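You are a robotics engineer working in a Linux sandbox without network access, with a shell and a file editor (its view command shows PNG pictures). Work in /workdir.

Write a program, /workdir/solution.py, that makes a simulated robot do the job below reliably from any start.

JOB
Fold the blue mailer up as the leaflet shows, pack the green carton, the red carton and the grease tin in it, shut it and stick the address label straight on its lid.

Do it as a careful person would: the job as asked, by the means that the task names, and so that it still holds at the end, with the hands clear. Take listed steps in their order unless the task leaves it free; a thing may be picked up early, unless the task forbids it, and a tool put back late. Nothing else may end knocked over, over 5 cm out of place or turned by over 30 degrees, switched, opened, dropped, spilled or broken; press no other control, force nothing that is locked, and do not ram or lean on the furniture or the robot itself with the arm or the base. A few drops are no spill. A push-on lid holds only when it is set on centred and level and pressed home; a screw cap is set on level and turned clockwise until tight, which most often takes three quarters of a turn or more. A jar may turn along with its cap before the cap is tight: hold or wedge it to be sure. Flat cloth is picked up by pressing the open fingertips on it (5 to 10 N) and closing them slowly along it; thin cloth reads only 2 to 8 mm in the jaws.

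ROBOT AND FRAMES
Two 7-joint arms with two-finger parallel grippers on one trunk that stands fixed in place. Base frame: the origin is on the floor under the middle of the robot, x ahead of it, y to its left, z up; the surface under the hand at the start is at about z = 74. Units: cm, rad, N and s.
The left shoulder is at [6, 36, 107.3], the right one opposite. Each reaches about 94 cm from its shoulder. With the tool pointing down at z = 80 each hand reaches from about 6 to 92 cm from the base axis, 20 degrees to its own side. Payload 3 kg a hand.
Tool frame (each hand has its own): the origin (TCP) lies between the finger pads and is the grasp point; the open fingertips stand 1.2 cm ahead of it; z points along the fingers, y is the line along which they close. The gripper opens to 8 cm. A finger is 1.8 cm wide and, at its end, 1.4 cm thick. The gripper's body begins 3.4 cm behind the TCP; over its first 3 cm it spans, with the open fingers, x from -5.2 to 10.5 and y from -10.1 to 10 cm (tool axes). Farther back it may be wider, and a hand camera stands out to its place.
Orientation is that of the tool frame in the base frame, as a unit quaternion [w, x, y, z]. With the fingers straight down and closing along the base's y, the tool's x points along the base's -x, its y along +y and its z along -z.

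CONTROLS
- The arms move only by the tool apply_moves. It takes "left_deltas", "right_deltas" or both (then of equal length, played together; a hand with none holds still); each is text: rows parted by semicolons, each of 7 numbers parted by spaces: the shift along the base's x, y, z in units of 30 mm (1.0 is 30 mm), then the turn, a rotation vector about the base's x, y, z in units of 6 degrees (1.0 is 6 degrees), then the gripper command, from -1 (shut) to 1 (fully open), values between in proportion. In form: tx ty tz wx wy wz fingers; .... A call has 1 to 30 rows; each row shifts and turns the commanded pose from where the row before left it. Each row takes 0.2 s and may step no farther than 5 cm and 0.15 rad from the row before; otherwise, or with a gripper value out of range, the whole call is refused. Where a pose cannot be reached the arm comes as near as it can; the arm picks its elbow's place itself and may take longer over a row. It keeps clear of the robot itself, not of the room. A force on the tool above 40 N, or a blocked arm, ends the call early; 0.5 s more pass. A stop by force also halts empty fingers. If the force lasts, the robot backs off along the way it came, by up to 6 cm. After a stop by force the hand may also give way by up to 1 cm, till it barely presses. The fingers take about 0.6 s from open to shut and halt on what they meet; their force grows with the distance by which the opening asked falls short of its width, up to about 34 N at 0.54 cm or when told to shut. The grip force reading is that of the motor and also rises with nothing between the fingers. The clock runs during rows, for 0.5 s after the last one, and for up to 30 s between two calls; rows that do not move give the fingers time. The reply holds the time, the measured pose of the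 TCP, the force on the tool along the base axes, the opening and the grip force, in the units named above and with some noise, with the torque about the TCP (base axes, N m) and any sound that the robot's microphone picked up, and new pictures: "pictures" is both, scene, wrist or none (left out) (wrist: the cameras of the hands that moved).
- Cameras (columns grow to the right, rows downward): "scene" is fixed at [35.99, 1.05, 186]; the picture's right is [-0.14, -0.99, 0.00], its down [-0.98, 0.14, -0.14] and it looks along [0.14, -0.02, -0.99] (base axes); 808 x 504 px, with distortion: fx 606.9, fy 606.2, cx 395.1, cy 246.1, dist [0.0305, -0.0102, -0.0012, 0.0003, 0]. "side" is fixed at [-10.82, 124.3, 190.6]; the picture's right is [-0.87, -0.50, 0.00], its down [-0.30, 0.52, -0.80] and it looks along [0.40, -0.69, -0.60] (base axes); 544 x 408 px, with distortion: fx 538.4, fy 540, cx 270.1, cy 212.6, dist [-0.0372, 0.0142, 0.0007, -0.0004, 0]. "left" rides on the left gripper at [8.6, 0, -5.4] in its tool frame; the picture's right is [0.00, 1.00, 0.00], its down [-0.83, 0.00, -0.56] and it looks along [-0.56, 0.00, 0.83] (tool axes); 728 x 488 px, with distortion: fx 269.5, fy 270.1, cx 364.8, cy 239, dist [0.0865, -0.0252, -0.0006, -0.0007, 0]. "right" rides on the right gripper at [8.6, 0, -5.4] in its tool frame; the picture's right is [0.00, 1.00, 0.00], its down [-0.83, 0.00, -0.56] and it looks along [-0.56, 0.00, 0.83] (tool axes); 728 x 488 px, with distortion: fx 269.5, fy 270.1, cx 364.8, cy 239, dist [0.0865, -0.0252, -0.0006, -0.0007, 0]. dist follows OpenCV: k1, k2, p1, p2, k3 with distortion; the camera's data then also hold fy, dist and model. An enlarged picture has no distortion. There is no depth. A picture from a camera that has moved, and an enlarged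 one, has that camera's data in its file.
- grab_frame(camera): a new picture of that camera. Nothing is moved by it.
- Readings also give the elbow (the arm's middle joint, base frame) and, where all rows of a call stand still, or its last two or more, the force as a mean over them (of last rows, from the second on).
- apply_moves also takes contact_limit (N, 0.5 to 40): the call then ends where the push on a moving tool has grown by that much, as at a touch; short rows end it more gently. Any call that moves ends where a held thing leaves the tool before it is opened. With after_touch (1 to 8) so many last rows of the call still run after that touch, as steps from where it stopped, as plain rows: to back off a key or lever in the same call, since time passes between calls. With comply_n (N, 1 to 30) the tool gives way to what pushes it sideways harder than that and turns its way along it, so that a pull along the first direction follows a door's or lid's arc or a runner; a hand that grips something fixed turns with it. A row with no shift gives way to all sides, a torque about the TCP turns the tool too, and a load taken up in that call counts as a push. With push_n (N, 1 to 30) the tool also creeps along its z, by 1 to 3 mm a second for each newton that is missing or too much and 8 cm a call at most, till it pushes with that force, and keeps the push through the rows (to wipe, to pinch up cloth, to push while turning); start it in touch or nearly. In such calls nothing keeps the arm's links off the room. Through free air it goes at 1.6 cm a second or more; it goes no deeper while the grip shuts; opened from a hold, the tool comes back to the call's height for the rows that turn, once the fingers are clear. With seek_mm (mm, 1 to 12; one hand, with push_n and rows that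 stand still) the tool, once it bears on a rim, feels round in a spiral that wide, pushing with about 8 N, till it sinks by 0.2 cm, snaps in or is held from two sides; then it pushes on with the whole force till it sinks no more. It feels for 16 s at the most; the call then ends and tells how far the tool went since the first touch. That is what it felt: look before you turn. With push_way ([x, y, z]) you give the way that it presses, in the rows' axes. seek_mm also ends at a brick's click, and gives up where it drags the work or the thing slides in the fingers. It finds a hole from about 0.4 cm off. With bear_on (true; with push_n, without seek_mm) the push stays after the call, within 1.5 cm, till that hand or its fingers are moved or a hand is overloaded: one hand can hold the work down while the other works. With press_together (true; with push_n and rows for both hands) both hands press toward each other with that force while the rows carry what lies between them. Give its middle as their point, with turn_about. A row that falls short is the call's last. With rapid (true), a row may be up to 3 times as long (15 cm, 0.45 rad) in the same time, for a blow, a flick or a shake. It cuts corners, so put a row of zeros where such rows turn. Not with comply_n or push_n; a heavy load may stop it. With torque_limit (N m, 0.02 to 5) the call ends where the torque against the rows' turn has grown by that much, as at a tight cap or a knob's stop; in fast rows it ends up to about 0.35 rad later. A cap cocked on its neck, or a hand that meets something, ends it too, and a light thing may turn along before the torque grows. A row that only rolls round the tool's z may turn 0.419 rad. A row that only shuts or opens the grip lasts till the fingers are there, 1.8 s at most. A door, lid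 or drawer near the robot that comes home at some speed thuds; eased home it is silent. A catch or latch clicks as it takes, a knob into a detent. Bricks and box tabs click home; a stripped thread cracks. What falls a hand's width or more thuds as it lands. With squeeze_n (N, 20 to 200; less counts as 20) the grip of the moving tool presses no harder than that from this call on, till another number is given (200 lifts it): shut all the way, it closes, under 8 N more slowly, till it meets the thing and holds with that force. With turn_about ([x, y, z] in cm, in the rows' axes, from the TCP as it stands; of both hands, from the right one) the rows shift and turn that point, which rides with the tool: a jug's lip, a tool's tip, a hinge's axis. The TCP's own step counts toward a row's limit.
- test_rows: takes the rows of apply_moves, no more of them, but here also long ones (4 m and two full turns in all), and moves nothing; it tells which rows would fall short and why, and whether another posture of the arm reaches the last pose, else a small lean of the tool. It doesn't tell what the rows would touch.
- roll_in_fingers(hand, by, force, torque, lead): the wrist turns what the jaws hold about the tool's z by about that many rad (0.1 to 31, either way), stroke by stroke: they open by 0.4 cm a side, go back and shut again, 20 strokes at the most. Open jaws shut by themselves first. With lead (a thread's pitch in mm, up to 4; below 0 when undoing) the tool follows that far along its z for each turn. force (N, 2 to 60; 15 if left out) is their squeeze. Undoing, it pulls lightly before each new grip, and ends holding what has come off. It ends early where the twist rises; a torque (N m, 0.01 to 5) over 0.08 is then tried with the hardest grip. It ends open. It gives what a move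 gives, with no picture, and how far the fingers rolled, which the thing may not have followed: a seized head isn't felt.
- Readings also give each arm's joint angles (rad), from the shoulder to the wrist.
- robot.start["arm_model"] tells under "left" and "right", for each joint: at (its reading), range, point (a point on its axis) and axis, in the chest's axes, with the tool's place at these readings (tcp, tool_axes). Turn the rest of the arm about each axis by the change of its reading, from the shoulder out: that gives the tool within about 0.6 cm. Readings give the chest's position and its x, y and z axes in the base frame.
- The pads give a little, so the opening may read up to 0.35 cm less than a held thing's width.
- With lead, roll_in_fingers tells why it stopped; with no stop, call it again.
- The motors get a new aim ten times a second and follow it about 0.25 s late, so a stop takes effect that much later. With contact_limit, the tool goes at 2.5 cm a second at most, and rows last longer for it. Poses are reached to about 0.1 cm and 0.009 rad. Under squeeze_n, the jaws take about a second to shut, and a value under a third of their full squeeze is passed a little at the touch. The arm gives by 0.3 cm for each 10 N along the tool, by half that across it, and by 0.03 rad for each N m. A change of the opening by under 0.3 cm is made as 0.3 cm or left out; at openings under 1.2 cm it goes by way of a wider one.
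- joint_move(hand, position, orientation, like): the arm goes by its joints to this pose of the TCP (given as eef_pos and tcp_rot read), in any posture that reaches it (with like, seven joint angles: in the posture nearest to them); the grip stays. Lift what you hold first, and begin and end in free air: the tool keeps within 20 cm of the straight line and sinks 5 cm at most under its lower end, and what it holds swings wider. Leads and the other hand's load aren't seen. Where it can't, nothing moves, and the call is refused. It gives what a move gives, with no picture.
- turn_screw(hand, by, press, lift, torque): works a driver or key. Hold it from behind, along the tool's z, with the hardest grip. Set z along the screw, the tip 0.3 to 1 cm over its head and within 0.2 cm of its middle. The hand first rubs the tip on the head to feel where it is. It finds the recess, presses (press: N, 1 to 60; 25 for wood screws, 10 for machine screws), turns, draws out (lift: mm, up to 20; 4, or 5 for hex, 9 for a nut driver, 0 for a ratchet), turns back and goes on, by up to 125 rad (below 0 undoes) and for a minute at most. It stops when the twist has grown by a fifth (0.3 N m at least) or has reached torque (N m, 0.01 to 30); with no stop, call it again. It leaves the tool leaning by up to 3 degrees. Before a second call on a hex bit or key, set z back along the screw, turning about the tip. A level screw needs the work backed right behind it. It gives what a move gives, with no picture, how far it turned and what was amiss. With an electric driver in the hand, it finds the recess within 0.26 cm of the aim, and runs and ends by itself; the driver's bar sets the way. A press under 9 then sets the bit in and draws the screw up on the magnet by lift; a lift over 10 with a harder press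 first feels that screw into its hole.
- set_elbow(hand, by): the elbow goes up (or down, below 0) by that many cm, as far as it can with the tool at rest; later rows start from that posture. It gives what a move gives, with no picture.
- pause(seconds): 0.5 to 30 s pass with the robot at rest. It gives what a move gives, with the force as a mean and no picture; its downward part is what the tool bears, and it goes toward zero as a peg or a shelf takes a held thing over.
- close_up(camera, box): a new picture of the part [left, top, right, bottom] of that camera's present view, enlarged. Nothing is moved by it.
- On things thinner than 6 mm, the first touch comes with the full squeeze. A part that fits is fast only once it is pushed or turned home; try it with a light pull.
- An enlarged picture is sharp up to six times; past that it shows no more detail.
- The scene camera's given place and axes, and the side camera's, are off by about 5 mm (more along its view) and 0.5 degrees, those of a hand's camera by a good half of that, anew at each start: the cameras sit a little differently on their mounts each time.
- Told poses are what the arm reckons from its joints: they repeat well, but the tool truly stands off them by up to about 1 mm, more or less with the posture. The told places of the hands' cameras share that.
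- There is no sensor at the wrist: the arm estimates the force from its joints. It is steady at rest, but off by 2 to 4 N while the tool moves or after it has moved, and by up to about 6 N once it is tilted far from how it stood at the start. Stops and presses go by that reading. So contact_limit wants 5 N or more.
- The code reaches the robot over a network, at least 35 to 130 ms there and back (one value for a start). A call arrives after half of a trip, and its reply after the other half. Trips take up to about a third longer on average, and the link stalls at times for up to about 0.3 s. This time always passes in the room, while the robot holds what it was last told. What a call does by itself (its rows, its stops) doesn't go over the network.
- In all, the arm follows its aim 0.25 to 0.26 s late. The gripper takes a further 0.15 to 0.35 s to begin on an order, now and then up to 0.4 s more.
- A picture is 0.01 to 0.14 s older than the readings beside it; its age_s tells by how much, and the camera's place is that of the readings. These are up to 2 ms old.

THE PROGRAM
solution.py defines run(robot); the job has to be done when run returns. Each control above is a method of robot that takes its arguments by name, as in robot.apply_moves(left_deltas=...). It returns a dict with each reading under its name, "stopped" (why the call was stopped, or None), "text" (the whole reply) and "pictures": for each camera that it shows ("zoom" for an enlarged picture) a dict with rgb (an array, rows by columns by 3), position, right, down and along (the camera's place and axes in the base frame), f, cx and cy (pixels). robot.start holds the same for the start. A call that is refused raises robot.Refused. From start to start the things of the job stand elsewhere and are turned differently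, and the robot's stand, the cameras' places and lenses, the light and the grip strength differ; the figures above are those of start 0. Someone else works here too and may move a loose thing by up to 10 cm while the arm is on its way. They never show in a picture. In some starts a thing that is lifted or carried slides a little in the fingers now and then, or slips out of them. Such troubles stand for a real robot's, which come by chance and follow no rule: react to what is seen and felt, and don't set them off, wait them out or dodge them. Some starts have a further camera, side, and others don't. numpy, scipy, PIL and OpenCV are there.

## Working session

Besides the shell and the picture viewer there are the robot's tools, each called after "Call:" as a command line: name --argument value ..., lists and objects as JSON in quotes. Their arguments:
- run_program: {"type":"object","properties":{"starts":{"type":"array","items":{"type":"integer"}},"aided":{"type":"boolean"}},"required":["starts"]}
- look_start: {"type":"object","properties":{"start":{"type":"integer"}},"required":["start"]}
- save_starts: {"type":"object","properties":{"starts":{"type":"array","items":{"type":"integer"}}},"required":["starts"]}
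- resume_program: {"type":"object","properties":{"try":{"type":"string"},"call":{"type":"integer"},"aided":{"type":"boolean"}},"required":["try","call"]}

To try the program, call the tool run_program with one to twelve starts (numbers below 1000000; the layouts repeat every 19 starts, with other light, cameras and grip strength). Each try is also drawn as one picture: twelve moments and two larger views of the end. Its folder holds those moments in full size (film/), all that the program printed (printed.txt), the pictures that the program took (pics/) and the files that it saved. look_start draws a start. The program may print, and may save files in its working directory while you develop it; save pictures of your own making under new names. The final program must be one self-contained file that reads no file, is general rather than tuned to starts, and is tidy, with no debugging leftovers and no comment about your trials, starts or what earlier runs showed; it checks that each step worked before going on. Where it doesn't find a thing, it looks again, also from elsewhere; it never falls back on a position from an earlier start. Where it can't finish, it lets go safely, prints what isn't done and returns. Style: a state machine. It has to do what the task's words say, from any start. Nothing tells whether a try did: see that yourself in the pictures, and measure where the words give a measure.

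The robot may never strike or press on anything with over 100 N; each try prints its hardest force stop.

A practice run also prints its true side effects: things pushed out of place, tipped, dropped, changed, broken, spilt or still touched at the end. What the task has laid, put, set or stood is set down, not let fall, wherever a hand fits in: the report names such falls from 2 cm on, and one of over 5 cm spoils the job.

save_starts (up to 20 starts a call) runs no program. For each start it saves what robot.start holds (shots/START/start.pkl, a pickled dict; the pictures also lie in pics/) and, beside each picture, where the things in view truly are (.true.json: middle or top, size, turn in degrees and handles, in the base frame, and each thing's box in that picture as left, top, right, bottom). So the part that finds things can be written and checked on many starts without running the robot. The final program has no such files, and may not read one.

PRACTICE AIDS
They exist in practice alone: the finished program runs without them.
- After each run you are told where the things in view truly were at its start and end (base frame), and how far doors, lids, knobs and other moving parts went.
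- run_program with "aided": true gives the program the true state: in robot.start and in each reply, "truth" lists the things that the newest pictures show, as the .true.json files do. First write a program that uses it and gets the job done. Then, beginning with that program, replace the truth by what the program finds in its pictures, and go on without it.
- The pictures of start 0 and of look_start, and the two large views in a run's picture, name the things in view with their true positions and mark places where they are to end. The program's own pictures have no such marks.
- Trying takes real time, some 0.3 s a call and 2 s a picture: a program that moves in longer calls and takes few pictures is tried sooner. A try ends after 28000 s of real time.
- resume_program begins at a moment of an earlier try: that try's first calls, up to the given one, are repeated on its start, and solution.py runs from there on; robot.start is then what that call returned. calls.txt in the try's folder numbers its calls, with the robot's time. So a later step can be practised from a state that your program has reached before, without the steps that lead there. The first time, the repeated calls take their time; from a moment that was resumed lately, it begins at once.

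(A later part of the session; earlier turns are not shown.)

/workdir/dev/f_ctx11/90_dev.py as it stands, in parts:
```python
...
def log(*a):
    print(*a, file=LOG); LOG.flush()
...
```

```bash
cd /workdir; for s in 32 34 29 33; do echo "--- $s"; grep -n 'TROUBLE\|HELD\|STUCK\|click\|thud' runs/104_start$s/log.txt | cut -c1-200; done
```

```text
--- 32
2:STATE {"state": "survey", "call": 0, "mailer": null, "folds": {"floor": 0.0, "front": 0.0, "back": 0.0, "lid": 0.0, "tuck": 0.0, "right outer": 0.0, "right top": 0.0, "right inner": 0.0, "right fron
10:STATE {"state": "front_wall", "call": 9, "mailer": [52.3, -2.01, -115.56], "folds": {"floor": 0.0, "front": 0.0, "back": 0.0, "lid": 0.0, "tuck": 0.0, "right outer": 0.0, "right top": 0.0, "right i
12:STATE {"state": "overhang", "call": 9, "mailer": [52.3, -2.01, -115.56], "folds": {"floor": 0.0, "front": 0.0, "back": 0.0, "lid": 0.0, "tuck": 0.0, "right outer": 0.0, "right top": 0.0, "right inn
20:STATE {"state": "overhang", "call": 19, "mailer": [51.34, -1.79, -115.56], "folds": {"floor": 0.0, "front": 0.0, "back": 0.0, "lid": 0.0, "tuck": 0.0, "right outer": 0.0, "right top": 0.0, "right i
22:STATE {"state": "front_wall", "call": 19, "mailer": [51.34, -1.79, -115.56], "folds": {"floor": 0.0, "front": 0.0, "back": 0.0, "lid": 0.0, "tuck": 0.0, "right outer": 0.0, "right top": 0.0, "right
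36:STATE {"state": "front_wall", "call": 34, "mailer": [51.46, -1.91, -114.3], "folds": {"floor": 0.0, "front": 86.07903494944495, "back": 0.0, "lid": 0.0, "tuck": 0.0, "right outer": 0.0, "right top"
38:STATE {"state": "square_up", "call": 34, "mailer": [51.46, -1.91, -114.3], "folds": {"floor": 0.0, "front": 86.07903494944495, "back": 0.0, "lid": 0.0, "tuck": 0.0, "right outer": 0.0, "right top":
51:STATE {"state": "square_up", "call": 49, "mailer": [50.52, -4.52, -89.7], "folds": {"floor": -0.0, "front": 85.45505602446319, "back": -0.579196421419452, "lid": 0.0, "tuck": 0.0, "right outer": 0.
53:STATE {"state": "back_wall", "call": 49, "mailer": [50.52, -4.52, -89.7], "folds": {"floor": -0.0, "front": 85.45505602446319, "back": -0.579196421419452, "lid": 0.0, "tuck": 0.0, "right outer": 0.
76:STATE {"state": "square_up", "call": 74, "mailer": [50.31, -4.62, -89.93], "folds": {"floor": -0.0, "front": 85.3580839410157, "back": 78.08515251781739, "lid": 1.514856410097767, "tuck": 0.0, "rig
78:STATE {"state": "side_wall", "call": 74, "mailer": [50.31, -4.62, -89.93], "folds": {"floor": -0.0, "front": 85.3580839410157, "back": 78.08515251781739, "lid": 1.514856410097767, "tuck": 0.0, "rig
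106:#108 t=276 lock_side:1498 | l e0.31 F1,0,6 o1.25 el24,14  heard: click, click
113:STATE {"state": "side_wall", "call": 115, "mailer": [60.33, -9.56, -90.1], "folds": {"floor": 0.0, "front": 87.70022204905172, "back": 91.1906758330156, "lid": 1.4637716546553246, "tuck": 0.0, "ri
115:STATE {"state": "side_wall", "call": 115, "mailer": [60.33, -9.56, -90.1], "folds": {"floor": 0.0, "front": 89.5, "back": 89.5, "lid": 1.4637716546553246, "tuck": 0.0, "right outer": 0.0, "right t
140:#146 t=366 lock_side:1498 | r e0.22 F0,-3,4 o1.29 el34,-28  heard: click, click
150:STATE {"state": "side_wall", "call": 155, "mailer": [59.9, 9.05, -90.21], "folds": {"floor": 0.0, "front": 89.4438526882627, "back": 89.24486935019748, "lid": -0.0594531307027091, "tuck": 0.0, "ri
152:STATE {"state": "centre", "call": 155, "mailer": [59.9, 9.05, -90.21], "folds": {"floor": 0.0, "front": 89.5, "back": 89.5, "lid": -0.0594531307027091, "tuck": 0.0, "right outer": 89.6, "right top
164:STATE {"state": "centre", "call": 169, "mailer": [58.0, -0.99, -89.6], "folds": {"floor": 0.0, "front": 89.5, "back": 89.5, "lid": -0.16675610033219318, "tuck": 0.0, "right outer": 89.6, "right to
166:STATE {"state": "pick", "call": 169, "mailer": [58.0, -0.99, -89.6], "folds": {"floor": 0.0, "front": 89.5, "back": 89.5, "lid": -0.16675610033219318, "tuck": 0.0, "right outer": 89.6, "right top"
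177:STATE {"state": "place", "call": 182, "mailer": [58.0, -0.99, -89.6], "folds": {"floor": 0.0, "front": 89.5, "back": 89.5, "lid": -0.16675610033219318, "tuck": 0.0, "right outer": 89.6, "right top
189:STATE {"state": "pick", "call": 195, "mailer": [57.99, -1.01, -89.52], "folds": {"floor": 0.0, "front": 89.5, "back": 89.5, "lid": -0.0947699438944504, "tuck": 0.0, "right outer": 89.6, "right top
192:STATE {"state": "pick", "call": 198, "mailer": [57.99, -1.01, -89.52], "folds": {"floor": 0.0, "front": 89.5, "back": 89.5, "lid": -0.0947699438944504, "tuck": 0.0, "right outer": 89.6, "right top
203:STATE {"state": "place", "call": 211, "mailer": [57.99, -1.01, -89.52], "folds": {"floor": 0.0, "front": 89.5, "back": 89.5, "lid": -0.0947699438944504, "tuck": 0.0, "right outer": 89.6, "right to
213:STATE {"state": "pick", "call": 223, "mailer": [58.0, -1.01, -89.56], "folds": {"floor": 0.0, "front": 89.5, "back": 89.5, "lid": -0.03217830293351964, "tuck": 0.0, "right outer": 89.6, "right top
216:STATE {"state": "pick", "call": 226, "mailer": [58.0, -1.01, -89.56], "folds": {"floor": 0.0, "front": 89.5, "back": 89.5, "lid": -0.03217830293351964, "tuck": 0.0, "right outer": 89.6, "right top
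227:STATE {"state": "place", "call": 239, "mailer": [58.0, -1.01, -89.56], "folds": {"floor": 0.0, "front": 89.5, "back": 89.5, "lid": -0.03217830293351964, "tuck": 0.0, "right outer": 89.6, "right to
239:STATE {"state": "pick", "call": 252, "mailer": [57.99, -1.0, -89.58], "folds": {"floor": 0.0, "front": 89.5, "back": 89.5, "lid": -0.10064424130908771, "tuck": 0.0, "right outer": 89.6, "right top
242:STATE {"state": "pick", "call": 255, "mailer": [57.99, -1.0, -89.58], "folds": {"floor": 0.0, "front": 89.5, "back": 89.5, "lid": -0.10064424130908771, "tuck": 0.0, "right outer": 89.6, "right top
244:STATE {"state": "wing", "call": 255, "mailer": [57.99, -1.0, -89.58], "folds": {"floor": 0.0, "front": 89.5, "back": 89.5, "lid": -0.10064424130908771, "tuck": 0.0, "right outer": 89.6, "right top
256:STATE {"state": "wing", "call": 269, "mailer": [57.96, -0.96, -89.58], "folds": {"floor": 0.0, "front": 89.5, "back": 89.5, "lid": -1.444312207920989, "tuck": 0.0, "right outer": 89.6, "right top"
268:STATE {"state": "wing", "call": 283, "mailer": [57.98, -0.93, -89.04], "folds": {"floor": 0.0, "front": 89.5, "back": 89.5, "lid": -2.313183001954921, "tuck": 0.0, "right outer": 89.6, "right top"
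270:STATE {"state": "crease_tuck", "call": 283, "mailer": [57.98, -0.93, -89.04], "folds": {"floor": 0.0, "front": 89.5, "back": 89.5, "lid": -2.313183001954921, "tuck": 0.0, "right outer": 89.6, "rig
282:STATE {"state": "shut", "call": 297, "mailer": [58.08, -0.91, -88.6], "folds": {"floor": 0.0, "front": 89.5, "back": 89.5, "lid": -0.38113801767442956, "tuck": 24.110816345619313, "right outer": 8
302:STATE {"state": "shut", "call": 329, "mailer": [58.04, -0.69, -88.99], "folds": {"floor": 0.0, "front": 89.5, "back": 89.5, "lid": 92.44179377285165, "tuck": 88.51149836779638, "right outer": 89.6
304:STATE {"state": "take_label", "call": 329, "mailer": [58.04, -0.69, -88.99], "folds": {"floor": 0.0, "front": 89.5, "back": 89.5, "lid": 91.0, "tuck": 88.5, "right outer": 89.6, "right top": 92.5,
313:STATE {"state": "stick_label", "call": 340, "mailer": [58.04, -0.69, -88.99], "folds": {"floor": 0.0, "front": 89.5, "back": 89.5, "lid": 91.0, "tuck": 88.5, "right outer": 89.6, "right top": 92.5
317:      HELD [0.33 0.09 0.63 3.63] (array([0.12, 0.26, 4.11]), -90.0, 40)
332:TROUBLE a hand does not get to its aim
334:STATE {"state": "recover", "call": 362, "mailer": [58.02, -0.67, -89.14], "folds": {"floor": 0.0, "front": 89.5, "back": 89.5, "lid": 91.0, "tuck": 88.5, "right outer": 89.6, "right top": 92.5, "r
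344:STATE {"state": "stick_label", "call": 371, "mailer": [57.56, -0.8, -89.59], "folds": {"floor": 0.0, "front": 89.5, "back": 89.5, "lid": 91.0, "tuck": 88.5, "right outer": 89.6, "right top": 92.5,
346:STATE {"state": "take_label", "call": 371, "mailer": [57.56, -0.8, -89.59], "folds": {"floor": 0.0, "front": 89.5, "back": 89.5, "lid": 91.0, "tuck": 88.5, "right outer": 89.6, "right top": 92.5, 
353:STATE {"state": "smooth_label", "call": 382, "mailer": [57.56, -0.8, -89.59], "folds": {"floor": 0.0, "front": 89.5, "back": 89.5, "lid": 91.0, "tuck": 88.5, "right outer": 89.6, "right top": 92.5
355:      STUCK [ 1.95  0.07  7.05 -0.12]
368:STATE {"state": "inspect", "call": 402, "mailer": [57.59, -0.79, -89.58], "folds": {"floor": 0.0, "front": 89.5, "back": 89.5, "lid": 91.0, "tuck": 88.5, "right outer": 89.6, "right top": 92.5, "r
370:      STUCK [1.98 0.09 7.07 0.01]
--- 34
2:STATE {"state": "survey", "call": 0, "mailer": null, "folds": {"floor": 0.0, "front": 0.0, "back": 0.0, "lid": 0.0, "tuck": 0.0, "right outer": 0.0, "right top": 0.0, "right inner": 0.0, "right fron
10:STATE {"state": "front_wall", "call": 9, "mailer": [58.06, -3.06, -80.12], "folds": {"floor": 0.0, "front": 0.0, "back": 0.0, "lid": 0.0, "tuck": 0.0, "right outer": 0.0, "right top": 0.0, "right i
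12:STATE {"state": "overhang", "call": 9, "mailer": [58.06, -3.06, -80.12], "folds": {"floor": 0.0, "front": 0.0, "back": 0.0, "lid": 0.0, "tuck": 0.0, "right outer": 0.0, "right top": 0.0, "right inn
21:STATE {"state": "overhang", "call": 20, "mailer": [50.27, -4.7, -80.24], "folds": {"floor": 0.0, "front": 0.0, "back": 0.0, "lid": 0.0, "tuck": 0.0, "right outer": 0.0, "right top": 0.0, "right inn
23:STATE {"state": "front_wall", "call": 20, "mailer": [50.27, -4.7, -80.24], "folds": {"floor": 0.0, "front": 0.0, "back": 0.0, "lid": 0.0, "tuck": 0.0, "right outer": 0.0, "right top": 0.0, "right i
35:STATE {"state": "front_wall", "call": 34, "mailer": [50.39, -4.62, -80.63], "folds": {"floor": 0.0, "front": 86.64498572042419, "back": 0.0, "lid": 0.0, "tuck": 0.0, "right outer": 0.0, "right top"
37:STATE {"state": "square_up", "call": 34, "mailer": [50.39, -4.62, -80.63], "folds": {"floor": 0.0, "front": 86.64498572042419, "back": 0.0, "lid": 0.0, "tuck": 0.0, "right outer": 0.0, "right top":
39:STATE {"state": "back_wall", "call": 34, "mailer": [50.39, -4.62, -80.63], "folds": {"floor": 0.0, "front": 86.64498572042419, "back": 0.0, "lid": 0.0, "tuck": 0.0, "right outer": 0.0, "right top":
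62:STATE {"state": "square_up", "call": 59, "mailer": [50.1, -4.76, -81.13], "folds": {"floor": 0.0, "front": 86.04903536016434, "back": 78.2403202833734, "lid": 1.94958351393367, "tuck": 0.0, "right 
64:STATE {"state": "side_wall", "call": 59, "mailer": [50.1, -4.76, -81.13], "folds": {"floor": 0.0, "front": 86.04903536016434, "back": 78.2403202833734, "lid": 1.94958351393367, "tuck": 0.0, "right 
93:#94 t=256 lock_side:1498 | l e0.31 F-4,6,8 o1.25 el25,18  heard: click, click
100:STATE {"state": "side_wall", "call": 101, "mailer": [53.97, -9.24, -91.61], "folds": {"floor": 0.0, "front": 87.63635569501773, "back": 90.3811224733464, "lid": 1.6053304899577125, "tuck": 0.0, "r
102:STATE {"state": "side_wall", "call": 101, "mailer": [53.97, -9.24, -91.61], "folds": {"floor": 0.0, "front": 89.5, "back": 89.5, "lid": 1.6053304899577125, "tuck": 0.0, "right outer": 0.0, "right 
127:#132 t=345 lock_side:1498 | r e0.23 F1,-1,7 o1.26 el32,-26  heard: click, click
135:STATE {"state": "side_wall", "call": 140, "mailer": [57.4, 9.48, -90.06], "folds": {"floor": 0.0, "front": 89.10841058872818, "back": 89.9755440733984, "lid": 0.20202412587242194, "tuck": 0.0, "ri
137:STATE {"state": "centre", "call": 140, "mailer": [57.4, 9.48, -90.06], "folds": {"floor": 0.0, "front": 89.5, "back": 89.5, "lid": 0.20202412587242194, "tuck": 0.0, "right outer": 89.6, "right top
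149:STATE {"state": "centre", "call": 154, "mailer": [57.88, -0.56, -90.0], "folds": {"floor": 0.0, "front": 89.5, "back": 89.5, "lid": 0.5942000064200014, "tuck": 0.0, "right outer": 89.6, "right top
151:STATE {"state": "pick", "call": 154, "mailer": [57.88, -0.56, -90.0], "folds": {"floor": 0.0, "front": 89.5, "back": 89.5, "lid": 0.5942000064200014, "tuck": 0.0, "right outer": 89.6, "right top":
162:STATE {"state": "place", "call": 167, "mailer": [57.88, -0.56, -90.0], "folds": {"floor": 0.0, "front": 89.5, "back": 89.5, "lid": 0.5942000064200014, "tuck": 0.0, "right outer": 89.6, "right top"
172:STATE {"state": "pick", "call": 179, "mailer": [57.9, -0.56, -90.06], "folds": {"floor": 0.0, "front": 89.5, "back": 89.5, "lid": 0.40062218292231927, "tuck": 0.0, "right outer": 89.6, "right top"
175:STATE {"state": "pick", "call": 182, "mailer": [57.9, -0.56, -90.06], "folds": {"floor": 0.0, "front": 89.5, "back": 89.5, "lid": 0.40062218292231927, "tuck": 0.0, "right outer": 89.6, "right top"
186:STATE {"state": "place", "call": 195, "mailer": [57.9, -0.56, -90.06], "folds": {"floor": 0.0, "front": 89.5, "back": 89.5, "lid": 0.40062218292231927, "tuck": 0.0, "right outer": 89.6, "right top
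188:TROUBLE the red carton has slipped out of the left hand
190:STATE {"state": "recover", "call": 196, "mailer": [57.9, -0.56, -90.06], "folds": {"floor": 0.0, "front": 89.5, "back": 89.5, "lid": 0.40062218292231927, "tuck": 0.0, "right outer": 89.6, "right t
198:STATE {"state": "place", "call": 204, "mailer": [57.89, -0.56, -90.0], "folds": {"floor": 0.0, "front": 89.5, "back": 89.5, "lid": 0.4197631665810653, "tuck": 0.0, "right outer": 89.6, "right top"
200:STATE {"state": "pick", "call": 204, "mailer": [57.89, -0.56, -90.0], "folds": {"floor": 0.0, "front": 89.5, "back": 89.5, "lid": 0.4197631665810653, "tuck": 0.0, "right outer": 89.6, "right top":
215:STATE {"state": "place", "call": 225, "mailer": [57.89, -0.56, -90.0], "folds": {"floor": 0.0, "front": 89.5, "back": 89.5, "lid": 0.4197631665810653, "tuck": 0.0, "right outer": 89.6, "right top"
225:STATE {"state": "pick", "call": 237, "mailer": [57.89, -0.57, -89.96], "folds": {"floor": 0.0, "front": 89.5, "back": 89.5, "lid": 0.42714292999585707, "tuck": 0.0, "right outer": 89.6, "right top
228:STATE {"state": "pick", "call": 240, "mailer": [57.89, -0.57, -89.96], "folds": {"floor": 0.0, "front": 89.5, "back": 89.5, "lid": 0.42714292999585707, "tuck": 0.0, "right outer": 89.6, "right top
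239:STATE {"state": "place", "call": 253, "mailer": [57.89, -0.57, -89.96], "folds": {"floor": 0.0, "front": 89.5, "back": 89.5, "lid": 0.42714292999585707, "tuck": 0.0, "right outer": 89.6, "right to
249:STATE {"state": "pick", "call": 265, "mailer": [57.9, -0.56, -90.03], "folds": {"floor": 0.0, "front": 89.5, "back": 89.5, "lid": 0.3843956799903201, "tuck": 0.0, "right outer": 89.6, "right top":
252:STATE {"state": "pick", "call": 268, "mailer": [57.9, -0.56, -90.03], "folds": {"floor": 0.0, "front": 89.5, "back": 89.5, "lid": 0.3843956799903201, "tuck": 0.0, "right outer": 89.6, "right top":
254:STATE {"state": "wing", "call": 268, "mailer": [57.9, -0.56, -90.03], "folds": {"floor": 0.0, "front": 89.5, "back": 89.5, "lid": 0.3843956799903201, "tuck": 0.0, "right outer": 89.6, "right top":
266:STATE {"state": "wing", "call": 282, "mailer": [57.93, -0.54, -89.65], "folds": {"floor": 0.0, "front": 89.5, "back": 89.5, "lid": -1.7261439533609222, "tuck": 0.0, "right outer": 89.6, "right top
280:STATE {"state": "wing", "call": 297, "mailer": [57.76, -0.35, -89.23], "folds": {"floor": 0.0, "front": 89.5, "back": 89.5, "lid": -2.545064149274838, "tuck": 0.0, "right outer": 89.6, "right top"
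282:STATE {"state": "crease_tuck", "call": 297, "mailer": [57.76, -0.35, -89.23], "folds": {"floor": 0.0, "front": 89.5, "back": 89.5, "lid": -2.545064149274838, "tuck": 0.0, "right outer": 89.6, "rig
< truncated lines 85-96 >
...front_wall", "call": 9, "mailer": [56.55, -2.12, -100.04], "folds": {"floor": 0.0, "front": 0.0, "back": 0.0, "lid": 0.0, "tuck": 0.0, "right outer": 0.0, "right top": 0.0, "right 
12:STATE {"state": "overhang", "call": 9, "mailer": [56.55, -2.12, -100.04], "folds": {"floor": 0.0, "front": 0.0, "back": 0.0, "lid": 0.0, "tuck": 0.0, "right outer": 0.0, "right top": 0.0, "right in
20:STATE {"state": "overhang", "call": 19, "mailer": [51.16, -2.06, -99.46], "folds": {"floor": 0.0, "front": 0.0, "back": 0.0, "lid": 0.0, "tuck": 0.0, "right outer": 0.0, "right top": 0.0, "right in
28:STATE {"state": "overhang", "call": 29, "mailer": [50.38, -2.07, -99.51], "folds": {"floor": 0.0, "front": 0.0, "back": 0.0, "lid": 0.0, "tuck": 0.0, "right outer": 0.0, "right top": 0.0, "right in
30:STATE {"state": "front_wall", "call": 29, "mailer": [50.38, -2.07, -99.51], "folds": {"floor": 0.0, "front": 0.0, "back": 0.0, "lid": 0.0, "tuck": 0.0, "right outer": 0.0, "right top": 0.0, "right 
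42:STATE {"state": "front_wall", "call": 43, "mailer": [50.51, -2.15, -98.73], "folds": {"floor": 0.0, "front": 86.71695197386818, "back": 0.0, "lid": 0.0, "tuck": 0.0, "right outer": 0.0, "right top"
44:STATE {"state": "square_up", "call": 43, "mailer": [50.51, -2.15, -98.73], "folds": {"floor": 0.0, "front": 86.71695197386818, "back": 0.0, "lid": 0.0, "tuck": 0.0, "right outer": 0.0, "right top":
46:STATE {"state": "back_wall", "call": 43, "mailer": [50.51, -2.15, -98.73], "folds": {"floor": 0.0, "front": 86.71695197386818, "back": 0.0, "lid": 0.0, "tuck": 0.0, "right outer": 0.0, "right top":
71:STATE {"state": "square_up", "call": 69, "mailer": [50.18, -2.26, -99.11], "folds": {"floor": -0.0, "front": 86.61157135942956, "back": 78.15532111856005, "lid": 1.7637717845687138, "tuck": 0.0, "r
73:STATE {"state": "side_wall", "call": 69, "mailer": [50.18, -2.26, -99.11], "folds": {"floor": -0.0, "front": 86.61157135942956, "back": 78.15532111856005, "lid": 1.7637717845687138, "tuck": 0.0, "r
101:#103 t=272 lock_side:1498 | l e0.20 F-1,1,4 o1.28 el24,13  heard: click, click
108:STATE {"state": "side_wall", "call": 110, "mailer": [62.03, -6.04, -91.12], "folds": {"floor": 0.0, "front": 88.24069728435047, "back": 89.51921870058078, "lid": 1.5573808509078058, "tuck": 0.0, "
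110:STATE {"state": "side_wall", "call": 110, "mailer": [62.03, -6.04, -91.12], "folds": {"floor": 0.0, "front": 89.5, "back": 89.5, "lid": 1.5573808509078058, "tuck": 0.0, "right outer": 0.0, "right 
138:#144 t=368 lock_side:1498 | r e0.22 F-1,0,3 o1.30 el32,-25  heard: click, click
146:STATE {"state": "side_wall", "call": 152, "mailer": [59.43, 10.94, -90.08], "folds": {"floor": 0.0, "front": 89.50396979941657, "back": 89.74916774525227, "lid": 0.007972134766602374, "tuck": 0.0,
148:STATE {"state": "centre", "call": 152, "mailer": [59.43, 10.94, -90.08], "folds": {"floor": 0.0, "front": 89.5, "back": 89.5, "lid": 0.007972134766602374, "tuck": 0.0, "right outer": 89.6, "right 
160:STATE {"state": "centre", "call": 166, "mailer": [57.94, -0.04, -90.0], "folds": {"floor": 0.0, "front": 89.5, "back": 89.5, "lid": 0.25587863710207, "tuck": 0.0, "right outer": 89.6, "right top":
162:STATE {"state": "pick", "call": 166, "mailer": [57.94, -0.04, -90.0], "folds": {"floor": 0.0, "front": 89.5, "back": 89.5, "lid": 0.25587863710207, "tuck": 0.0, "right outer": 89.6, "right top": 9
173:STATE {"state": "place", "call": 179, "mailer": [57.94, -0.04, -90.0], "folds": {"floor": 0.0, "front": 89.5, "back": 89.5, "lid": 0.25587863710207, "tuck": 0.0, "right outer": 89.6, "right top": 
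185:STATE {"state": "pick", "call": 192, "mailer": [57.95, -0.06, -90.03], "folds": {"floor": 0.0, "front": 89.5, "back": 89.5, "lid": 0.2915157179118901, "tuck": 0.0, "right outer": 89.6, "right top"
188:STATE {"state": "pick", "call": 195, "mailer": [57.95, -0.06, -90.03], "folds": {"floor": 0.0, "front": 89.5, "back": 89.5, "lid": 0.2915157179118901, "tuck": 0.0, "right outer": 89.6, "right top"
199:STATE {"state": "place", "call": 208, "mailer": [57.95, -0.06, -90.03], "folds": {"floor": 0.0, "front": 89.5, "back": 89.5, "lid": 0.2915157179118901, "tuck": 0.0, "right outer": 89.6, "right top
209:STATE {"state": "pick", "call": 220, "mailer": [57.95, -0.07, -90.01], "folds": {"floor": 0.0, "front": 89.5, "back": 89.5, "lid": 0.2254977936150662, "tuck": 0.0, "right outer": 89.6, "right top"
212:STATE {"state": "pick", "call": 223, "mailer": [57.95, -0.07, -90.01], "folds": {"floor": 0.0, "front": 89.5, "back": 89.5, "lid": 0.2254977936150662, "tuck": 0.0, "right outer": 89.6, "right top"
223:STATE {"state": "place", "call": 236, "mailer": [57.95, -0.07, -90.01], "folds": {"floor": 0.0, "front": 89.5, "back": 89.5, "lid": 0.2254977936150662, "tuck": 0.0, "right outer": 89.6, "right top
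235:STATE {"state": "pick", "call": 249, "mailer": [57.95, -0.05, -90.01], "folds": {"floor": 0.0, "front": 89.5, "back": 89.5, "lid": 0.3053237172058727, "tuck": 0.0, "right outer": 89.6, "right top"
238:STATE {"state": "pick", "call": 252, "mailer": [57.95, -0.05, -90.01], "folds": {"floor": 0.0, "front": 89.5, "back": 89.5, "lid": 0.3053237172058727, "tuck": 0.0, "right outer": 89.6, "right top"
240:STATE {"state": "wing", "call": 252, "mailer": [57.95, -0.05, -90.01], "folds": {"floor": 0.0, "front": 89.5, "back": 89.5, "lid": 0.3053237172058727, "tuck": 0.0, "right outer": 89.6, "right top"
252:STATE {"state": "wing", "call": 266, "mailer": [58.13, -0.11, -89.99], "folds": {"floor": 0.0, "front": 89.5, "back": 89.5, "lid": -1.83118886467571, "tuck": 0.0, "right outer": 89.6, "right top":
264:STATE {"state": "wing", "call": 280, "mailer": [58.06, -0.11, -89.87], "folds": {"floor": 0.0, "front": 89.5, "back": 89.5, "lid": -2.3291926821039812, "tuck": 0.0, "right outer": 89.6, "right top
266:STATE {"state": "crease_tuck", "call": 280, "mailer": [58.06, -0.11, -89.87], "folds": {"floor": 0.0, "front": 89.5, "back": 89.5, "lid": -2.3291926821039812, "tuck": 0.0, "right outer": 89.6, "ri
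278:STATE {"state": "shut", "call": 294, "mailer": [58.03, -0.08, -89.84], "folds": {"floor": 0.0, "front": 89.5, "back": 89.5, "lid": -0.303791926528407, "tuck": 24.43129712597709, "right outer": 89.
298:STATE {"state": "shut", "call": 326, "mailer": [58.59, 0.15, -90.24], "folds": {"floor": 0.0, "front": 89.5, "back": 89.5, "lid": 84.51249734509406, "tuck": 87.03421808930894, "right outer": 89.6,
300:STATE {"state": "take_label", "call": 326, "mailer": [58.59, 0.15, -90.24], "folds": {"floor": 0.0, "front": 89.5, "back": 89.5, "lid": 91.0, "tuck": 88.5, "right outer": 89.6, "right top": 92.5, 
309:STATE {"state": "stick_label", "call": 337, "mailer": [58.59, 0.15, -90.24], "folds": {"floor": 0.0, "front": 89.5, "back": 89.5, "lid": 91.0, "tuck": 88.5, "right outer": 89.6, "right top": 92.5,
313:      HELD [0.61 0.03 0.34 4.23] (array([0.04, 0.24, 4.11]), -91.0, 40)
325:STATE {"state": "smooth_label", "call": 357, "mailer": [58.6, 0.14, -90.19], "folds": {"floor": 0.0, "front": 89.5, "back": 89.5, "lid": 91.0, "tuck": 88.5, "right outer": 89.6, "right top": 92.5,
327:      STUCK [2.07 0.18 6.99 0.05]
340:STATE {"state": "inspect", "call": 377, "mailer": [58.64, 0.12, -90.19], "folds": {"floor": 0.0, "front": 89.5, "back": 89.5, "lid": 91.0, "tuck": 88.5, "right outer": 89.6, "right top": 92.5, "ri
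342:      STUCK [2.08 0.17 7.04 0.19]
--- 33
2:STATE {"state": "survey", "call": 0, "mailer": null, "folds": {"floor": 0.0, "front": 0.0, "back": 0.0, "lid": 0.0, "tuck": 0.0, "right outer": 0.0, "right top": 0.0, "right inner": 0.0, "right fron
10:STATE {"state": "front_wall", "call": 9, "mailer": [51.73, -2.05, -96.51], "folds": {"floor": 0.0, "front": 0.0, "back": 0.0, "lid": 0.0, "tuck": 0.0, "right outer": 0.0, "right top": 0.0, "right i
12:STATE {"state": "overhang", "call": 9, "mailer": [51.73, -2.05, -96.51], "folds": {"floor": 0.0, "front": 0.0, "back": 0.0, "lid": 0.0, "tuck": 0.0, "right outer": 0.0, "right top": 0.0, "right inn
21:STATE {"state": "overhang", "call": 20, "mailer": [45.07, -1.32, -96.35], "folds": {"floor": 0.0, "front": 0.0, "back": 0.0, "lid": 0.0, "tuck": 0.0, "right outer": 0.0, "right top": 0.0, "right in
23:STATE {"state": "front_wall", "call": 20, "mailer": [45.07, -1.32, -96.35], "folds": {"floor": 0.0, "front": 0.0, "back": 0.0, "lid": 0.0, "tuck": 0.0, "right outer": 0.0, "right top": 0.0, "right 
37:STATE {"state": "front_wall", "call": 35, "mailer": [45.37, -1.47, -94.61], "folds": {"floor": 0.0, "front": 86.19231079969632, "back": 0.0, "lid": 0.0, "tuck": 0.0, "right outer": 0.0, "right top"
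39:STATE {"state": "square_up", "call": 35, "mailer": [45.37, -1.47, -94.61], "folds": {"floor": 0.0, "front": 86.19231079969632, "back": 0.0, "lid": 0.0, "tuck": 0.0, "right outer": 0.0, "right top":
52:STATE {"state": "square_up", "call": 50, "mailer": [49.89, 2.51, -90.08], "folds": {"floor": 0.0, "front": 85.40148115978516, "back": 0.9988516665527835, "lid": 0.0, "tuck": 0.0, "right outer": 0.0
54:STATE {"state": "back_wall", "call": 50, "mailer": [49.89, 2.51, -90.08], "folds": {"floor": 0.0, "front": 85.40148115978516, "back": 0.9988516665527835, "lid": 0.0, "tuck": 0.0, "right outer": 0.0
77:STATE {"state": "square_up", "call": 75, "mailer": [49.59, 2.47, -90.53], "folds": {"floor": 0.0, "front": 85.21128610720618, "back": 78.75110533623995, "lid": 1.0468629214207503, "tuck": 0.0, "rig
79:STATE {"state": "side_wall", "call": 75, "mailer": [49.59, 2.47, -90.53], "folds": {"floor": 0.0, "front": 85.21128610720618, "back": 78.75110533623995, "lid": 1.0468629214207503, "tuck": 0.0, "rig
107:#109 t=276 lock_side:1498 | l e0.26 F-2,2,4 o1.25 el24,18  heard: click, click
114:STATE {"state": "side_wall", "call": 116, "mailer": [59.56, 4.6, -89.94], "folds": {"floor": 0.0, "front": 87.69921227709574, "back": 91.06748465760792, "lid": 1.3451238762784925, "tuck": 0.0, "ri
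116:STATE {"state": "side_wall", "call": 116, "mailer": [59.56, 4.6, -89.94], "folds": {"floor": 0.0, "front": 89.5, "back": 89.5, "lid": 1.3451238762784925, "tuck": 0.0, "right outer": 0.0, "right to
141:#147 t=364 lock_side:1498 | r e0.23 F0,1,4 o1.06 el24,-13  heard: click, click
151:STATE {"state": "side_wall", "call": 156, "mailer": [56.9, 19.42, -89.99], "folds": {"floor": 0.0, "front": 89.48110276728043, "back": 89.19762135296904, "lid": 0.11939017782205621, "tuck": 0.0, "
153:STATE {"state": "centre", "call": 156, "mailer": [56.9, 19.42, -89.99], "folds": {"floor": 0.0, "front": 89.5, "back": 89.5, "lid": 0.11939017782205621, "tuck": 0.0, "right outer": 89.6, "right to
165:STATE {"state": "centre", "call": 170, "mailer": [57.88, 0.03, -89.95], "folds": {"floor": 0.0, "front": 89.5, "back": 89.5, "lid": -0.2165143193651806, "tuck": 0.0, "right outer": 89.6, "right to
167:STATE {"state": "pick", "call": 170, "mailer": [57.88, 0.03, -89.95], "folds": {"floor": 0.0, "front": 89.5, "back": 89.5, "lid": -0.2165143193651806, "tuck": 0.0, "right outer": 89.6, "right top"
178:STATE {"state": "place", "call": 183, "mailer": [57.88, 0.03, -89.95], "folds": {"floor": 0.0, "front": 89.5, "back": 89.5, "lid": -0.2165143193651806, "tuck": 0.0, "right outer": 89.6, "right top
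190:STATE {"state": "pick", "call": 196, "mailer": [57.88, 0.03, -89.92], "folds": {"floor": 0.0, "front": 89.5, "back": 89.5, "lid": -0.17641495245366173, "tuck": 0.0, "right outer": 89.6, "right top
193:STATE {"state": "pick", "call": 199, "mailer": [57.88, 0.03, -89.92], "folds": {"floor": 0.0, "front": 89.5, "back": 89.5, "lid": -0.17641495245366173, "tuck": 0.0, "right outer": 89.6, "right top
204:STATE {"state": "place", "call": 212, "mailer": [57.88, 0.03, -89.92], "folds": {"floor": 0.0, "front": 89.5, "back": 89.5, "lid": -0.17641495245366173, "tuck": 0.0, "right outer": 89.6, "right to
214:STATE {"state": "pick", "call": 224, "mailer": [57.88, 0.06, -90.01], "folds": {"floor": 0.0, "front": 89.5, "back": 89.5, "lid": -0.19582304319191524, "tuck": 0.0, "right outer": 89.6, "right top
217:STATE {"state": "pick", "call": 227, "mailer": [57.88, 0.06, -90.01], "folds": {"floor": 0.0, "front": 89.5, "back": 89.5, "lid": -0.19582304319191524, "tuck": 0.0, "right outer": 89.6, "right top
228:STATE {"state": "place", "call": 240, "mailer": [57.88, 0.06, -90.01], "folds": {"floor": 0.0, "front": 89.5, "back": 89.5, "lid": -0.19582304319191524, "tuck": 0.0, "right outer": 89.6, "right to
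238:STATE {"state": "pick", "call": 252, "mailer": [57.89, 0.05, -89.98], "folds": {"floor": 0.0, "front": 89.5, "back": 89.5, "lid": -0.2818526316852402, "tuck": 0.0, "right outer": 89.6, "right top"
241:STATE {"state": "pick", "call": 255, "mailer": [57.89, 0.05, -89.98], "folds": {"floor": 0.0, "front": 89.5, "back": 89.5, "lid": -0.2818526316852402, "tuck": 0.0, "right outer": 89.6, "right top"
243:STATE {"state": "wing", "call": 255, "mailer": [57.89, 0.05, -89.98], "folds": {"floor": 0.0, "front": 89.5, "back": 89.5, "lid": -0.2818526316852402, "tuck": 0.0, "right outer": 89.6, "right top"
255:STATE {"state": "wing", "call": 269, "mailer": [57.87, -0.08, -89.88], "folds": {"floor": 0.0, "front": 89.5, "back": 89.5, "lid": -1.8573418949086744, "tuck": 0.0, "right outer": 89.6, "right top
267:STATE {"state": "wing", "call": 283, "mailer": [57.91, -0.12, -89.91], "folds": {"floor": 0.0, "front": 89.5, "back": 89.5, "lid": -1.8142997745305058, "tuck": 0.0, "right outer": 89.6, "right top
269:STATE {"state": "crease_tuck", "call": 283, "mailer": [57.91, -0.12, -89.91], "folds": {"floor": 0.0, "front": 89.5, "back": 89.5, "lid": -1.8142997745305058, "tuck": 0.0, "right outer": 89.6, "ri
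281:STATE {"state": "shut", "call": 297, "mailer": [57.92, -0.06, -89.88], "folds": {"floor": 0.0, "front": 89.5, "back": 89.5, "lid": -0.264378909655339, "tuck": 24.227102953460545, "right outer": 89
301:STATE {"state": "shut", "call": 329, "mailer": [57.67, 0.0, -89.61], "folds": {"floor": 0.0, "front": 89.5, "back": 89.5, "lid": 84.890973352043, "tuck": 90.95824425509811, "right outer": 89.6, "r
303:STATE {"state": "take_label", "call": 329, "mailer": [57.67, 0.0, -89.61], "folds": {"floor": 0.0, "front": 89.5, "back": 89.5, "lid": 91.0, "tuck": 88.5, "right outer": 89.6, "right top": 92.5, "
312:STATE {"state": "stick_label", "call": 340, "mailer": [57.67, 0.0, -89.61], "folds": {"floor": 0.0, "front": 89.5, "back": 89.5, "lid": 91.0, "tuck": 88.5, "right outer": 89.6, "right top": 92.5, 
316:      HELD [1.24 0.12 0.39 3.77] (array([0.11, 0.26, 4.11]), -90.0, 39)
330:STATE {"state": "smooth_label", "call": 361, "mailer": [57.69, -0.01, -89.65], "folds": {"floor": 0.0, "front": 89.5, "back": 89.5, "lid": 91.0, "tuck": 88.5, "right outer": 89.6, "right top": 92.
332:      STUCK [1.9  0.29 7.1  0.42]
345:STATE {"state": "inspect", "call": 381, "mailer": [57.67, 0.05, -89.56], "folds": {"floor": 0.0, "front": 89.5, "back": 89.5, "lid": 91.0, "tuck": 88.5, "right outer": 89.6, "right top": 92.5, "ri
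347:      STUCK [1.96 0.29 7.11 0.39]
```

```bash
cd /workdir; awk '/== take_label/{f=1} f' runs/104_start32/log.txt | grep -v '^STATE' | cut -c1-200 | head -90
```

```text
== take_label call 329
      FIND address label 3 (array([ 54.04, -44.95,  81.63]), np.float64(-75.6)) ([54.0, -44.9, 81.5], -76.0, 0)
#333 t=658 take_label:1697 | r e0.10 F-1,0,-1 o2.96 el18,-34 
      FIND address label 2 (array([ 54.06, -44.84,  81.74]), np.float64(-75.5)) ([54.0, -44.9, 81.5], -76.0, 0)
#336 t=662 take_label:1699 | r e0.16 F0,2,-1 o2.96 el16,-51 
      FIND address label 2 (array([ 54.03, -44.95,  81.62]), np.float64(-75.4)) ([54.0, -44.9, 81.5], -76.0, 0)
#339 t=669 take_label:1701 | r e0.09 F1,2,0 o0.04 el17,-55 
#340 t=672 take_label:1705 | r e0.04 F0,1,-3 o0.04 el19,-46 
== stick_label call 340
#341 t=676 approach:1253 | r e0.15 F0,2,0 o0.04 el20,-26 
      LOOK approach:1254<stick_label:1723 [58.06, -0.69, -88.88] d=0.04 s=0.81 ERR=0.06 | 
#345 t=680 stick_label:1724 | l e0.02 F3,-2,1 o2.38 el33,20 
      HELD [0.33 0.09 0.63 3.63] (array([0.12, 0.26, 4.11]), -90.0, 40)
#347 t=682 stick_label:1727 | l e0.14 F2,-3,0 o2.38 el34,20 
#348 t=684 approach:1253 | r e0.07 F-3,1,-1 o0.04 el22,-26 
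      LOOK approach:1254<stick_label:1728 [58.02, -0.67, -89.14] d=0.09 s=0.61 ERR=0.03 | 
#352 t=686 stick_label:1729 | r e0.05 F-2,0,-1 o0.04 el23,-25 
#353 t=689 stick_label:1731 | r e0.08 F-1,0,0 o0.04 el24,-24 
#354 t=690 stick_label:1732 | l e2.31 F4,-5,-2 o2.38 el35,23  d as far as the arm can: row 3 (row 3: joint 4 at its end (1 is at the shoulder); short by 1.4 cm and 0.0 rad)
#355 t=691 stick_label:1732 | l e2.07 F1,-3,-2 o2.38 el35,23  d as far as the arm can: row 1 (row 1: joint 4 at its end (1 is at the shoulder); short by 1.3 cm and 0.0 rad)
#356 t=691 stick_label:1732 | l e1.87 F2,-2,0 o2.38 el35,24  as far as the arm can: row 1 (row 1: joint 4 at its end (1 is at the shoulder); short by 1.3 cm and 0.017 rad)
#357 t=692 stick_label:1732 | l e1.67 F2,-1,2 o2.38 el35,24  as far as the arm can: row 1 (row 1: joint 4 at its end (1 is at the shoulder); short by 1.3 cm and 0.017 rad)
#358 t=693 stick_label:1732 | l e1.49 F2,1,1 o2.38 el36,24  as far as the arm can: row 1 (row 1: joint 4 at its end (1 is at the shoulder); short by 1.2 cm and 0.017 rad)
#359 t=694 stick_label:1732 | l e1.41 F2,1,0 o2.38 el36,24  as far as the arm can: row 1 (row 1: joint 4 at its end (1 is at the shoulder); short by 1.1 cm and 0.017 rad)
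#360 t=695 stick_label:1732 | l e1.31 F4,0,-1 o2.38 el36,24  as far as the arm can: row 1 (row 1: joint 4 at its end (1 is at the shoulder); short by 1.1 cm and 0.017 rad)
#361 t=696 stick_label:1732 | l e1.24 F3,-1,-1 o2.38 el36,24  as far as the arm can: row 1 (row 1: joint 4 at its end (1 is at the shoulder); short by 1.1 cm and 0.017 rad)
#362 t=696 stick_label:1732 | l e1.15 F3,-1,-1 o2.38 el36,25  as far as the arm can: row 1 (row 1: joint 4 at its end (1 is at the shoulder); short by 1.1 cm and 0.017 rad)
TROUBLE a hand does not get to its aim
== recover call 362
#363 t=698 withdraw:1796 | l e0.02 F3,-1,-1 o4.37 el36,25 | r e0.30 F0,1,5 o1.95 el24,-24 
#364 t=701 withdraw:1796 | l e0.25 F2,-3,0 o4.37 el34,20 | r e0.04 F0,0,-1 o2.03 el22,-25 
#365 t=703 withdraw:1796 | l e0.08 F3,-1,1 o4.37 el34,27 | r e0.07 F0,0,0 o2.03 el10,-33 
#366 t=708 withdraw:1799 | l e0.05 F3,2,-3 o4.37 el12,37 | r e0.03 F0,1,-2 o2.03 el12,-59 
#367 t=711 joint_move | r e0.04 F-1,1,-2 o2.03 el12,-37 
   straighten right [ 1.49 -0.87 -1.38  2.11 -0.5   1.22 -1.23] [-0.07 -0.05 -0.09  2.12  0.41  1.17 -1.91]
#368 t=712 stand_back:1245 | l e0.04 F0,0,0 o4.37 el12,37 | r e0.05 F0,0,-2 o2.03 el12,-37 
      LOOK stand_back:1247<recover:1775 [57.56, -0.8, -89.59] d=0.56 s=0.90 ERR=0.05 | 
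== stick_label call 371
== take_label call 371
      FIND address label 3 None ([57.6, -2.7, 81.0], -90.0, 2)
#375 t=714 take_label:1690 | l e0.05 F0,0,0 o4.37 el12,37 | r e0.01 F0,0,-2 o2.03 el12,-37 
#379 t=717 take_label:1690 | l e0.10 F2,0,1 o4.37 el21,32 | r e0.05 F-1,2,-2 o2.03 el21,-32 
#382 t=720 take_label:1690 | l e0.06 F2,0,-1 o4.37 el12,37 | r e0.08 F-1,1,-3 o2.03 el12,-37 
      FIND address label 5 (array([57.67, -2.72, 81.05]), np.float64(-89.6)) ([57.6, -2.7, 81.0], -90.0, 2)
== smooth_label call 382
      FIND address label 3 (array([57.64, -2.75, 81.05]), np.float64(-89.7)) ([57.6, -2.7, 81.0], -90.0, 2)
      STUCK [ 1.95  0.07  7.05 -0.12]
#386 t=724 approach:1253 | l e0.12 F-1,-1,0 o2.15 el25,21 
      LOOK approach:1254<smooth_label:1743 [57.52, -0.78, -89.69] d=0.06 s=0.61 ERR=0.02 | 
#390 t=732 smooth_label:1744 | l e0.04 F3,-2,-1 o2.15 el24,21 
#391 t=735 smooth_label:1744 | l e0.04 F1,-2,-2 o2.15 el24,21 
#392 t=736 approach:1253 | l e0.02 F3,0,-1 o7.96 el21,23 
      LOOK approach:1254<smooth_label:1747 [57.48, -0.79, -89.5] d=0.08 s=0.64 ERR=0.10 | 
#396 t=740 smooth_label:1748 | l e0.71 F-4,4,15 o8.00 el24,21 
#397 t=746 pause 
#398 t=748 smooth_label:1750 | l e0.05 F1,-2,-2 o7.96 el21,23 
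#399 t=751 stand_back:1245 | l e0.09 F2,-2,-1 o7.96 el12,37 | r e0.04 F0,0,-2 o2.03 el12,-37 
      LOOK stand_back:1247<smooth_label:1751 [57.59, -0.79, -89.58] d=0.13 s=0.90 ERR=0.07 | 
== inspect call 402
      FIND address label 3 (array([57.69, -2.76, 81.07]), np.float64(-89.6)) ([57.7, -2.8, 81.0], -90.0, 2)
      STUCK [1.98 0.09 7.07 0.01]
```

```bash
cd /workdir; cat > dev/ev.sh <<'E'
#!/bin/bash
# events only
for r in "$@"; do echo "--- $r $(grep -o '^layout [0-9]*' $r/log.txt)"; grep -v '^STATE\|^CAL' $r/log.txt | grep 'TROUBLE\|HELD\|STUCK\|thud\|REFUSED\|force\|far as\|left the tool\|Traceback\|None' | cut -c1-170 | head -${N:-14}; done
E
chmod +x dev/ev.sh; cat dev/k8.py; sed -n 1,60p dev/kin.py; grep -n "#35[2-6]\|stick_label:173" runs/104_start29/log.txt runs/104_start33/log.txt runs/104_start34/log.txt | cut -c1-170
```

```text
import sys; sys.path.insert(0,'/workdir/dev')
for f in ('00_head','10_arms','20_card','50_moves'): exec(open('/workdir/dev/f/%s.py'%f).read())
Rot=Rotation
exec(open('/workdir/dev/kin.py').read())
np.set_printoptions(precision=2,suppress=True,linewidth=200)
A=Arm('right'); rng=np.random.default_rng(0)
for lab in ((55,0,-90),):
  F=Frame(*lab); print(lab)
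  for pitch,lean in ((50,35),(58,35),(65,35),(50,25),(58,25),(58,0),(45,0)):
    P=F.place(label_pinch(2,-3,8.4,pitch,lean,0))
    S=[]
    for k in range(150):
        q=np.array([0,0,0,2.2,0,.3,-1])+rng.normal(0,1,7)*(.8,.7,.9,.2,1.8,.4,1.5)
        q=A.ik(P.p,P.R,np.clip(q,A.rg[:,0]+.1,A.rg[:,1]-.1),50)
        if q is not None: S.append((A.margin(q),q))
    for lo,hi in ((-3,-1.2),(-1.2,1.2),(1.2,3)):
        T=[s for s in S if lo<s[1][4]<hi]
        if T:
            m,q=max(T,key=lambda s:s[0]); _,_,pt,_=A.fk(q)
            print('   ',pitch,lean,len(T),'m %.2f'%m,q,'el',pt[3].round(),'wr',pt[5].round())
import pickle
_S=pickle.load(open('/workdir/shots/0/start.pkl','rb'))
def rod(a,t):
    K=np.array([[0,-a[2],a[1]],[a[2],0,-a[0]],[-a[1],a[0],0]]); return np.eye(3)+np.sin(t)*K+(1-np.cos(t))*K@K
class Arm:
    def __init__(s,h,S=_S):
        m=S['arm_model'][h]; s.at=np.array(m['at']); s.rg=np.array(m['range']); c=np.array(S['chest position'])
        s.pt=np.array(m['point'])+c; s.ax=np.array(m['axis']); s.ax/=np.linalg.norm(s.ax,axis=1)[:,None]; s.tcp=np.array(m['tcp'])+c; s.R=np.array(m['tool_axes']).T
    def fk(s,q):
        R=np.eye(3); t=np.zeros(3); P=[];Z=[]
        for i in range(7):
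            P.append(R@s.pt[i]+t); Z.append(R@s.ax[i])
            Q=rod(s.ax[i],q[i]-s.at[i]); t=t+R@(s.pt[i]-Q@s.pt[i]); R=R@Q
        return R@s.tcp+t,R@s.R,np.array(P),np.array(Z)
    def ik(s,p,R,q,it=60,pull=0):
        q=np.array(q,float); q0=q.copy(); lo,hi=s.rg[:,0]+.05,s.rg[:,1]-.05
        for k in range(it):
            a,Q,P,Z=s.fk(q); e=np.r_[(p-a)/30,Rot.from_matrix(R@Q.T).as_rotvec()]
            if np.abs(e).max()<1e-3: return q
            J=np.vstack([np.cross(Z,a-P).T/30,Z.T])
            d=np.linalg.solve(J.T@J+2e-3*np.eye(7),J.T@e); n=q+d; sat=(n<lo)|(n>hi)
            if sat.any(): J=J*~sat; d=np.linalg.solve(J.T@J+2e-3*np.eye(7),J.T@e)
            q=np.clip(q+d*min(1,.5/max(1e-9,np.abs(d).max())),lo,hi)
        return None
    def margin(s,q): return np.minimum(q-s.rg[:,0],s.rg[:,1]-q).min()
runs/104_start29/log.txt:318:#350 t=698 stick_label:1731 | r e0.04 F-2,-2,-2 o0.02 el25,-24 
runs/104_start29/log.txt:319:#351 t=701 stick_label:1732 | l e0.45 F-1,1,9 o2.44 el33,20 
runs/104_start29/log.txt:320:#352 t=705 stick_label:1733 | r e0.06 F-2,-1,-1 o1.53 el23,-24 
runs/104_start29/log.txt:321:#353 t=708 stick_label:1734 | l e0.09 F2,-1,1 o2.42 el33,21 | r e0.08 F-3,-1,-2 o1.53 el13,-32 
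runs/104_start29/log.txt:322:#354 t=711 stand_back:1245 | l e0.10 F0,-1,0 o2.42 el12,37 | r e0.05 F-2,-3,1 o1.53 el12,-37 
runs/104_start29/log.txt:323:      LOOK stand_back:1247<stick_label:1736 [58.6, 0.14, -90.19] d=0.24 s=0.85 ERR=0.10 | 
runs/104_start33/log.txt:320:#352 t=664 stick_label:1729 | r e0.04 F0,0,3 o0.04 el11,-9 
runs/104_start33/log.txt:321:#353 t=666 stick_label:1731 | r e0.03 F1,1,3 o0.04 el11,-9 
runs/104_start33/log.txt:322:#354 t=669 stick_label:1732 | l e0.43 F-5,3,9 o2.39 el32,19 
runs/104_start33/log.txt:323:#355 t=673 stick_label:1733 | r e0.02 F2,0,1 o1.54 el8,-9 
runs/104_start33/log.txt:324:#356 t=677 stick_label:1734 | l e0.05 F-3,1,-1 o2.39 el32,20 | r e0.09 F0,1,1 o1.54 el13,-33 
runs/104_start33/log.txt:328:      LOOK stand_back:1247<stick_label:1736 [57.69, -0.01, -89.65] d=0.11 s=0.83 ERR=0.07 | 
runs/104_start34/log.txt:322:#353 t=667 take_label:1701 | r e0.09 F1,-2,3 o0.04 el26,-43 
runs/104_start34/log.txt:323:#354 t=670 take_label:1705 | r e0.14 F1,-3,0 o0.04 el26,-33 
runs/104_start34/log.txt:326:#355 t=673 approach:1253 | r e0.09 F4,-2,1 o0.04 el7,-9 
runs/104_start34/log.txt:334:#367 t=685 stick_label:1731 | r e0.10 F2,-1,2 o0.04 el12,-9 
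runs/104_start34/log.txt:335:#368 t=688 stick_label:1732 | l e0.40 F-5,3,9 o2.42 el35,22 
runs/104_start34/log.txt:336:#369 t=693 stick_label:1733 | r e0.10 F2,-1,1 o1.54 el9,-9 
runs/104_start34/log.txt:337:#370 t=696 stick_label:1734 | l e0.03 F0,0,0 o2.43 el34,23 | r e0.09 F-1,0,-1 o1.54 el13,-32 
runs/104_start34/log.txt:341:      LOOK stand_back:1247<stick_label:1736 [58.26, -0.42, -89.25] d=0.14 s=0.87 ERR=0.14 | 
```

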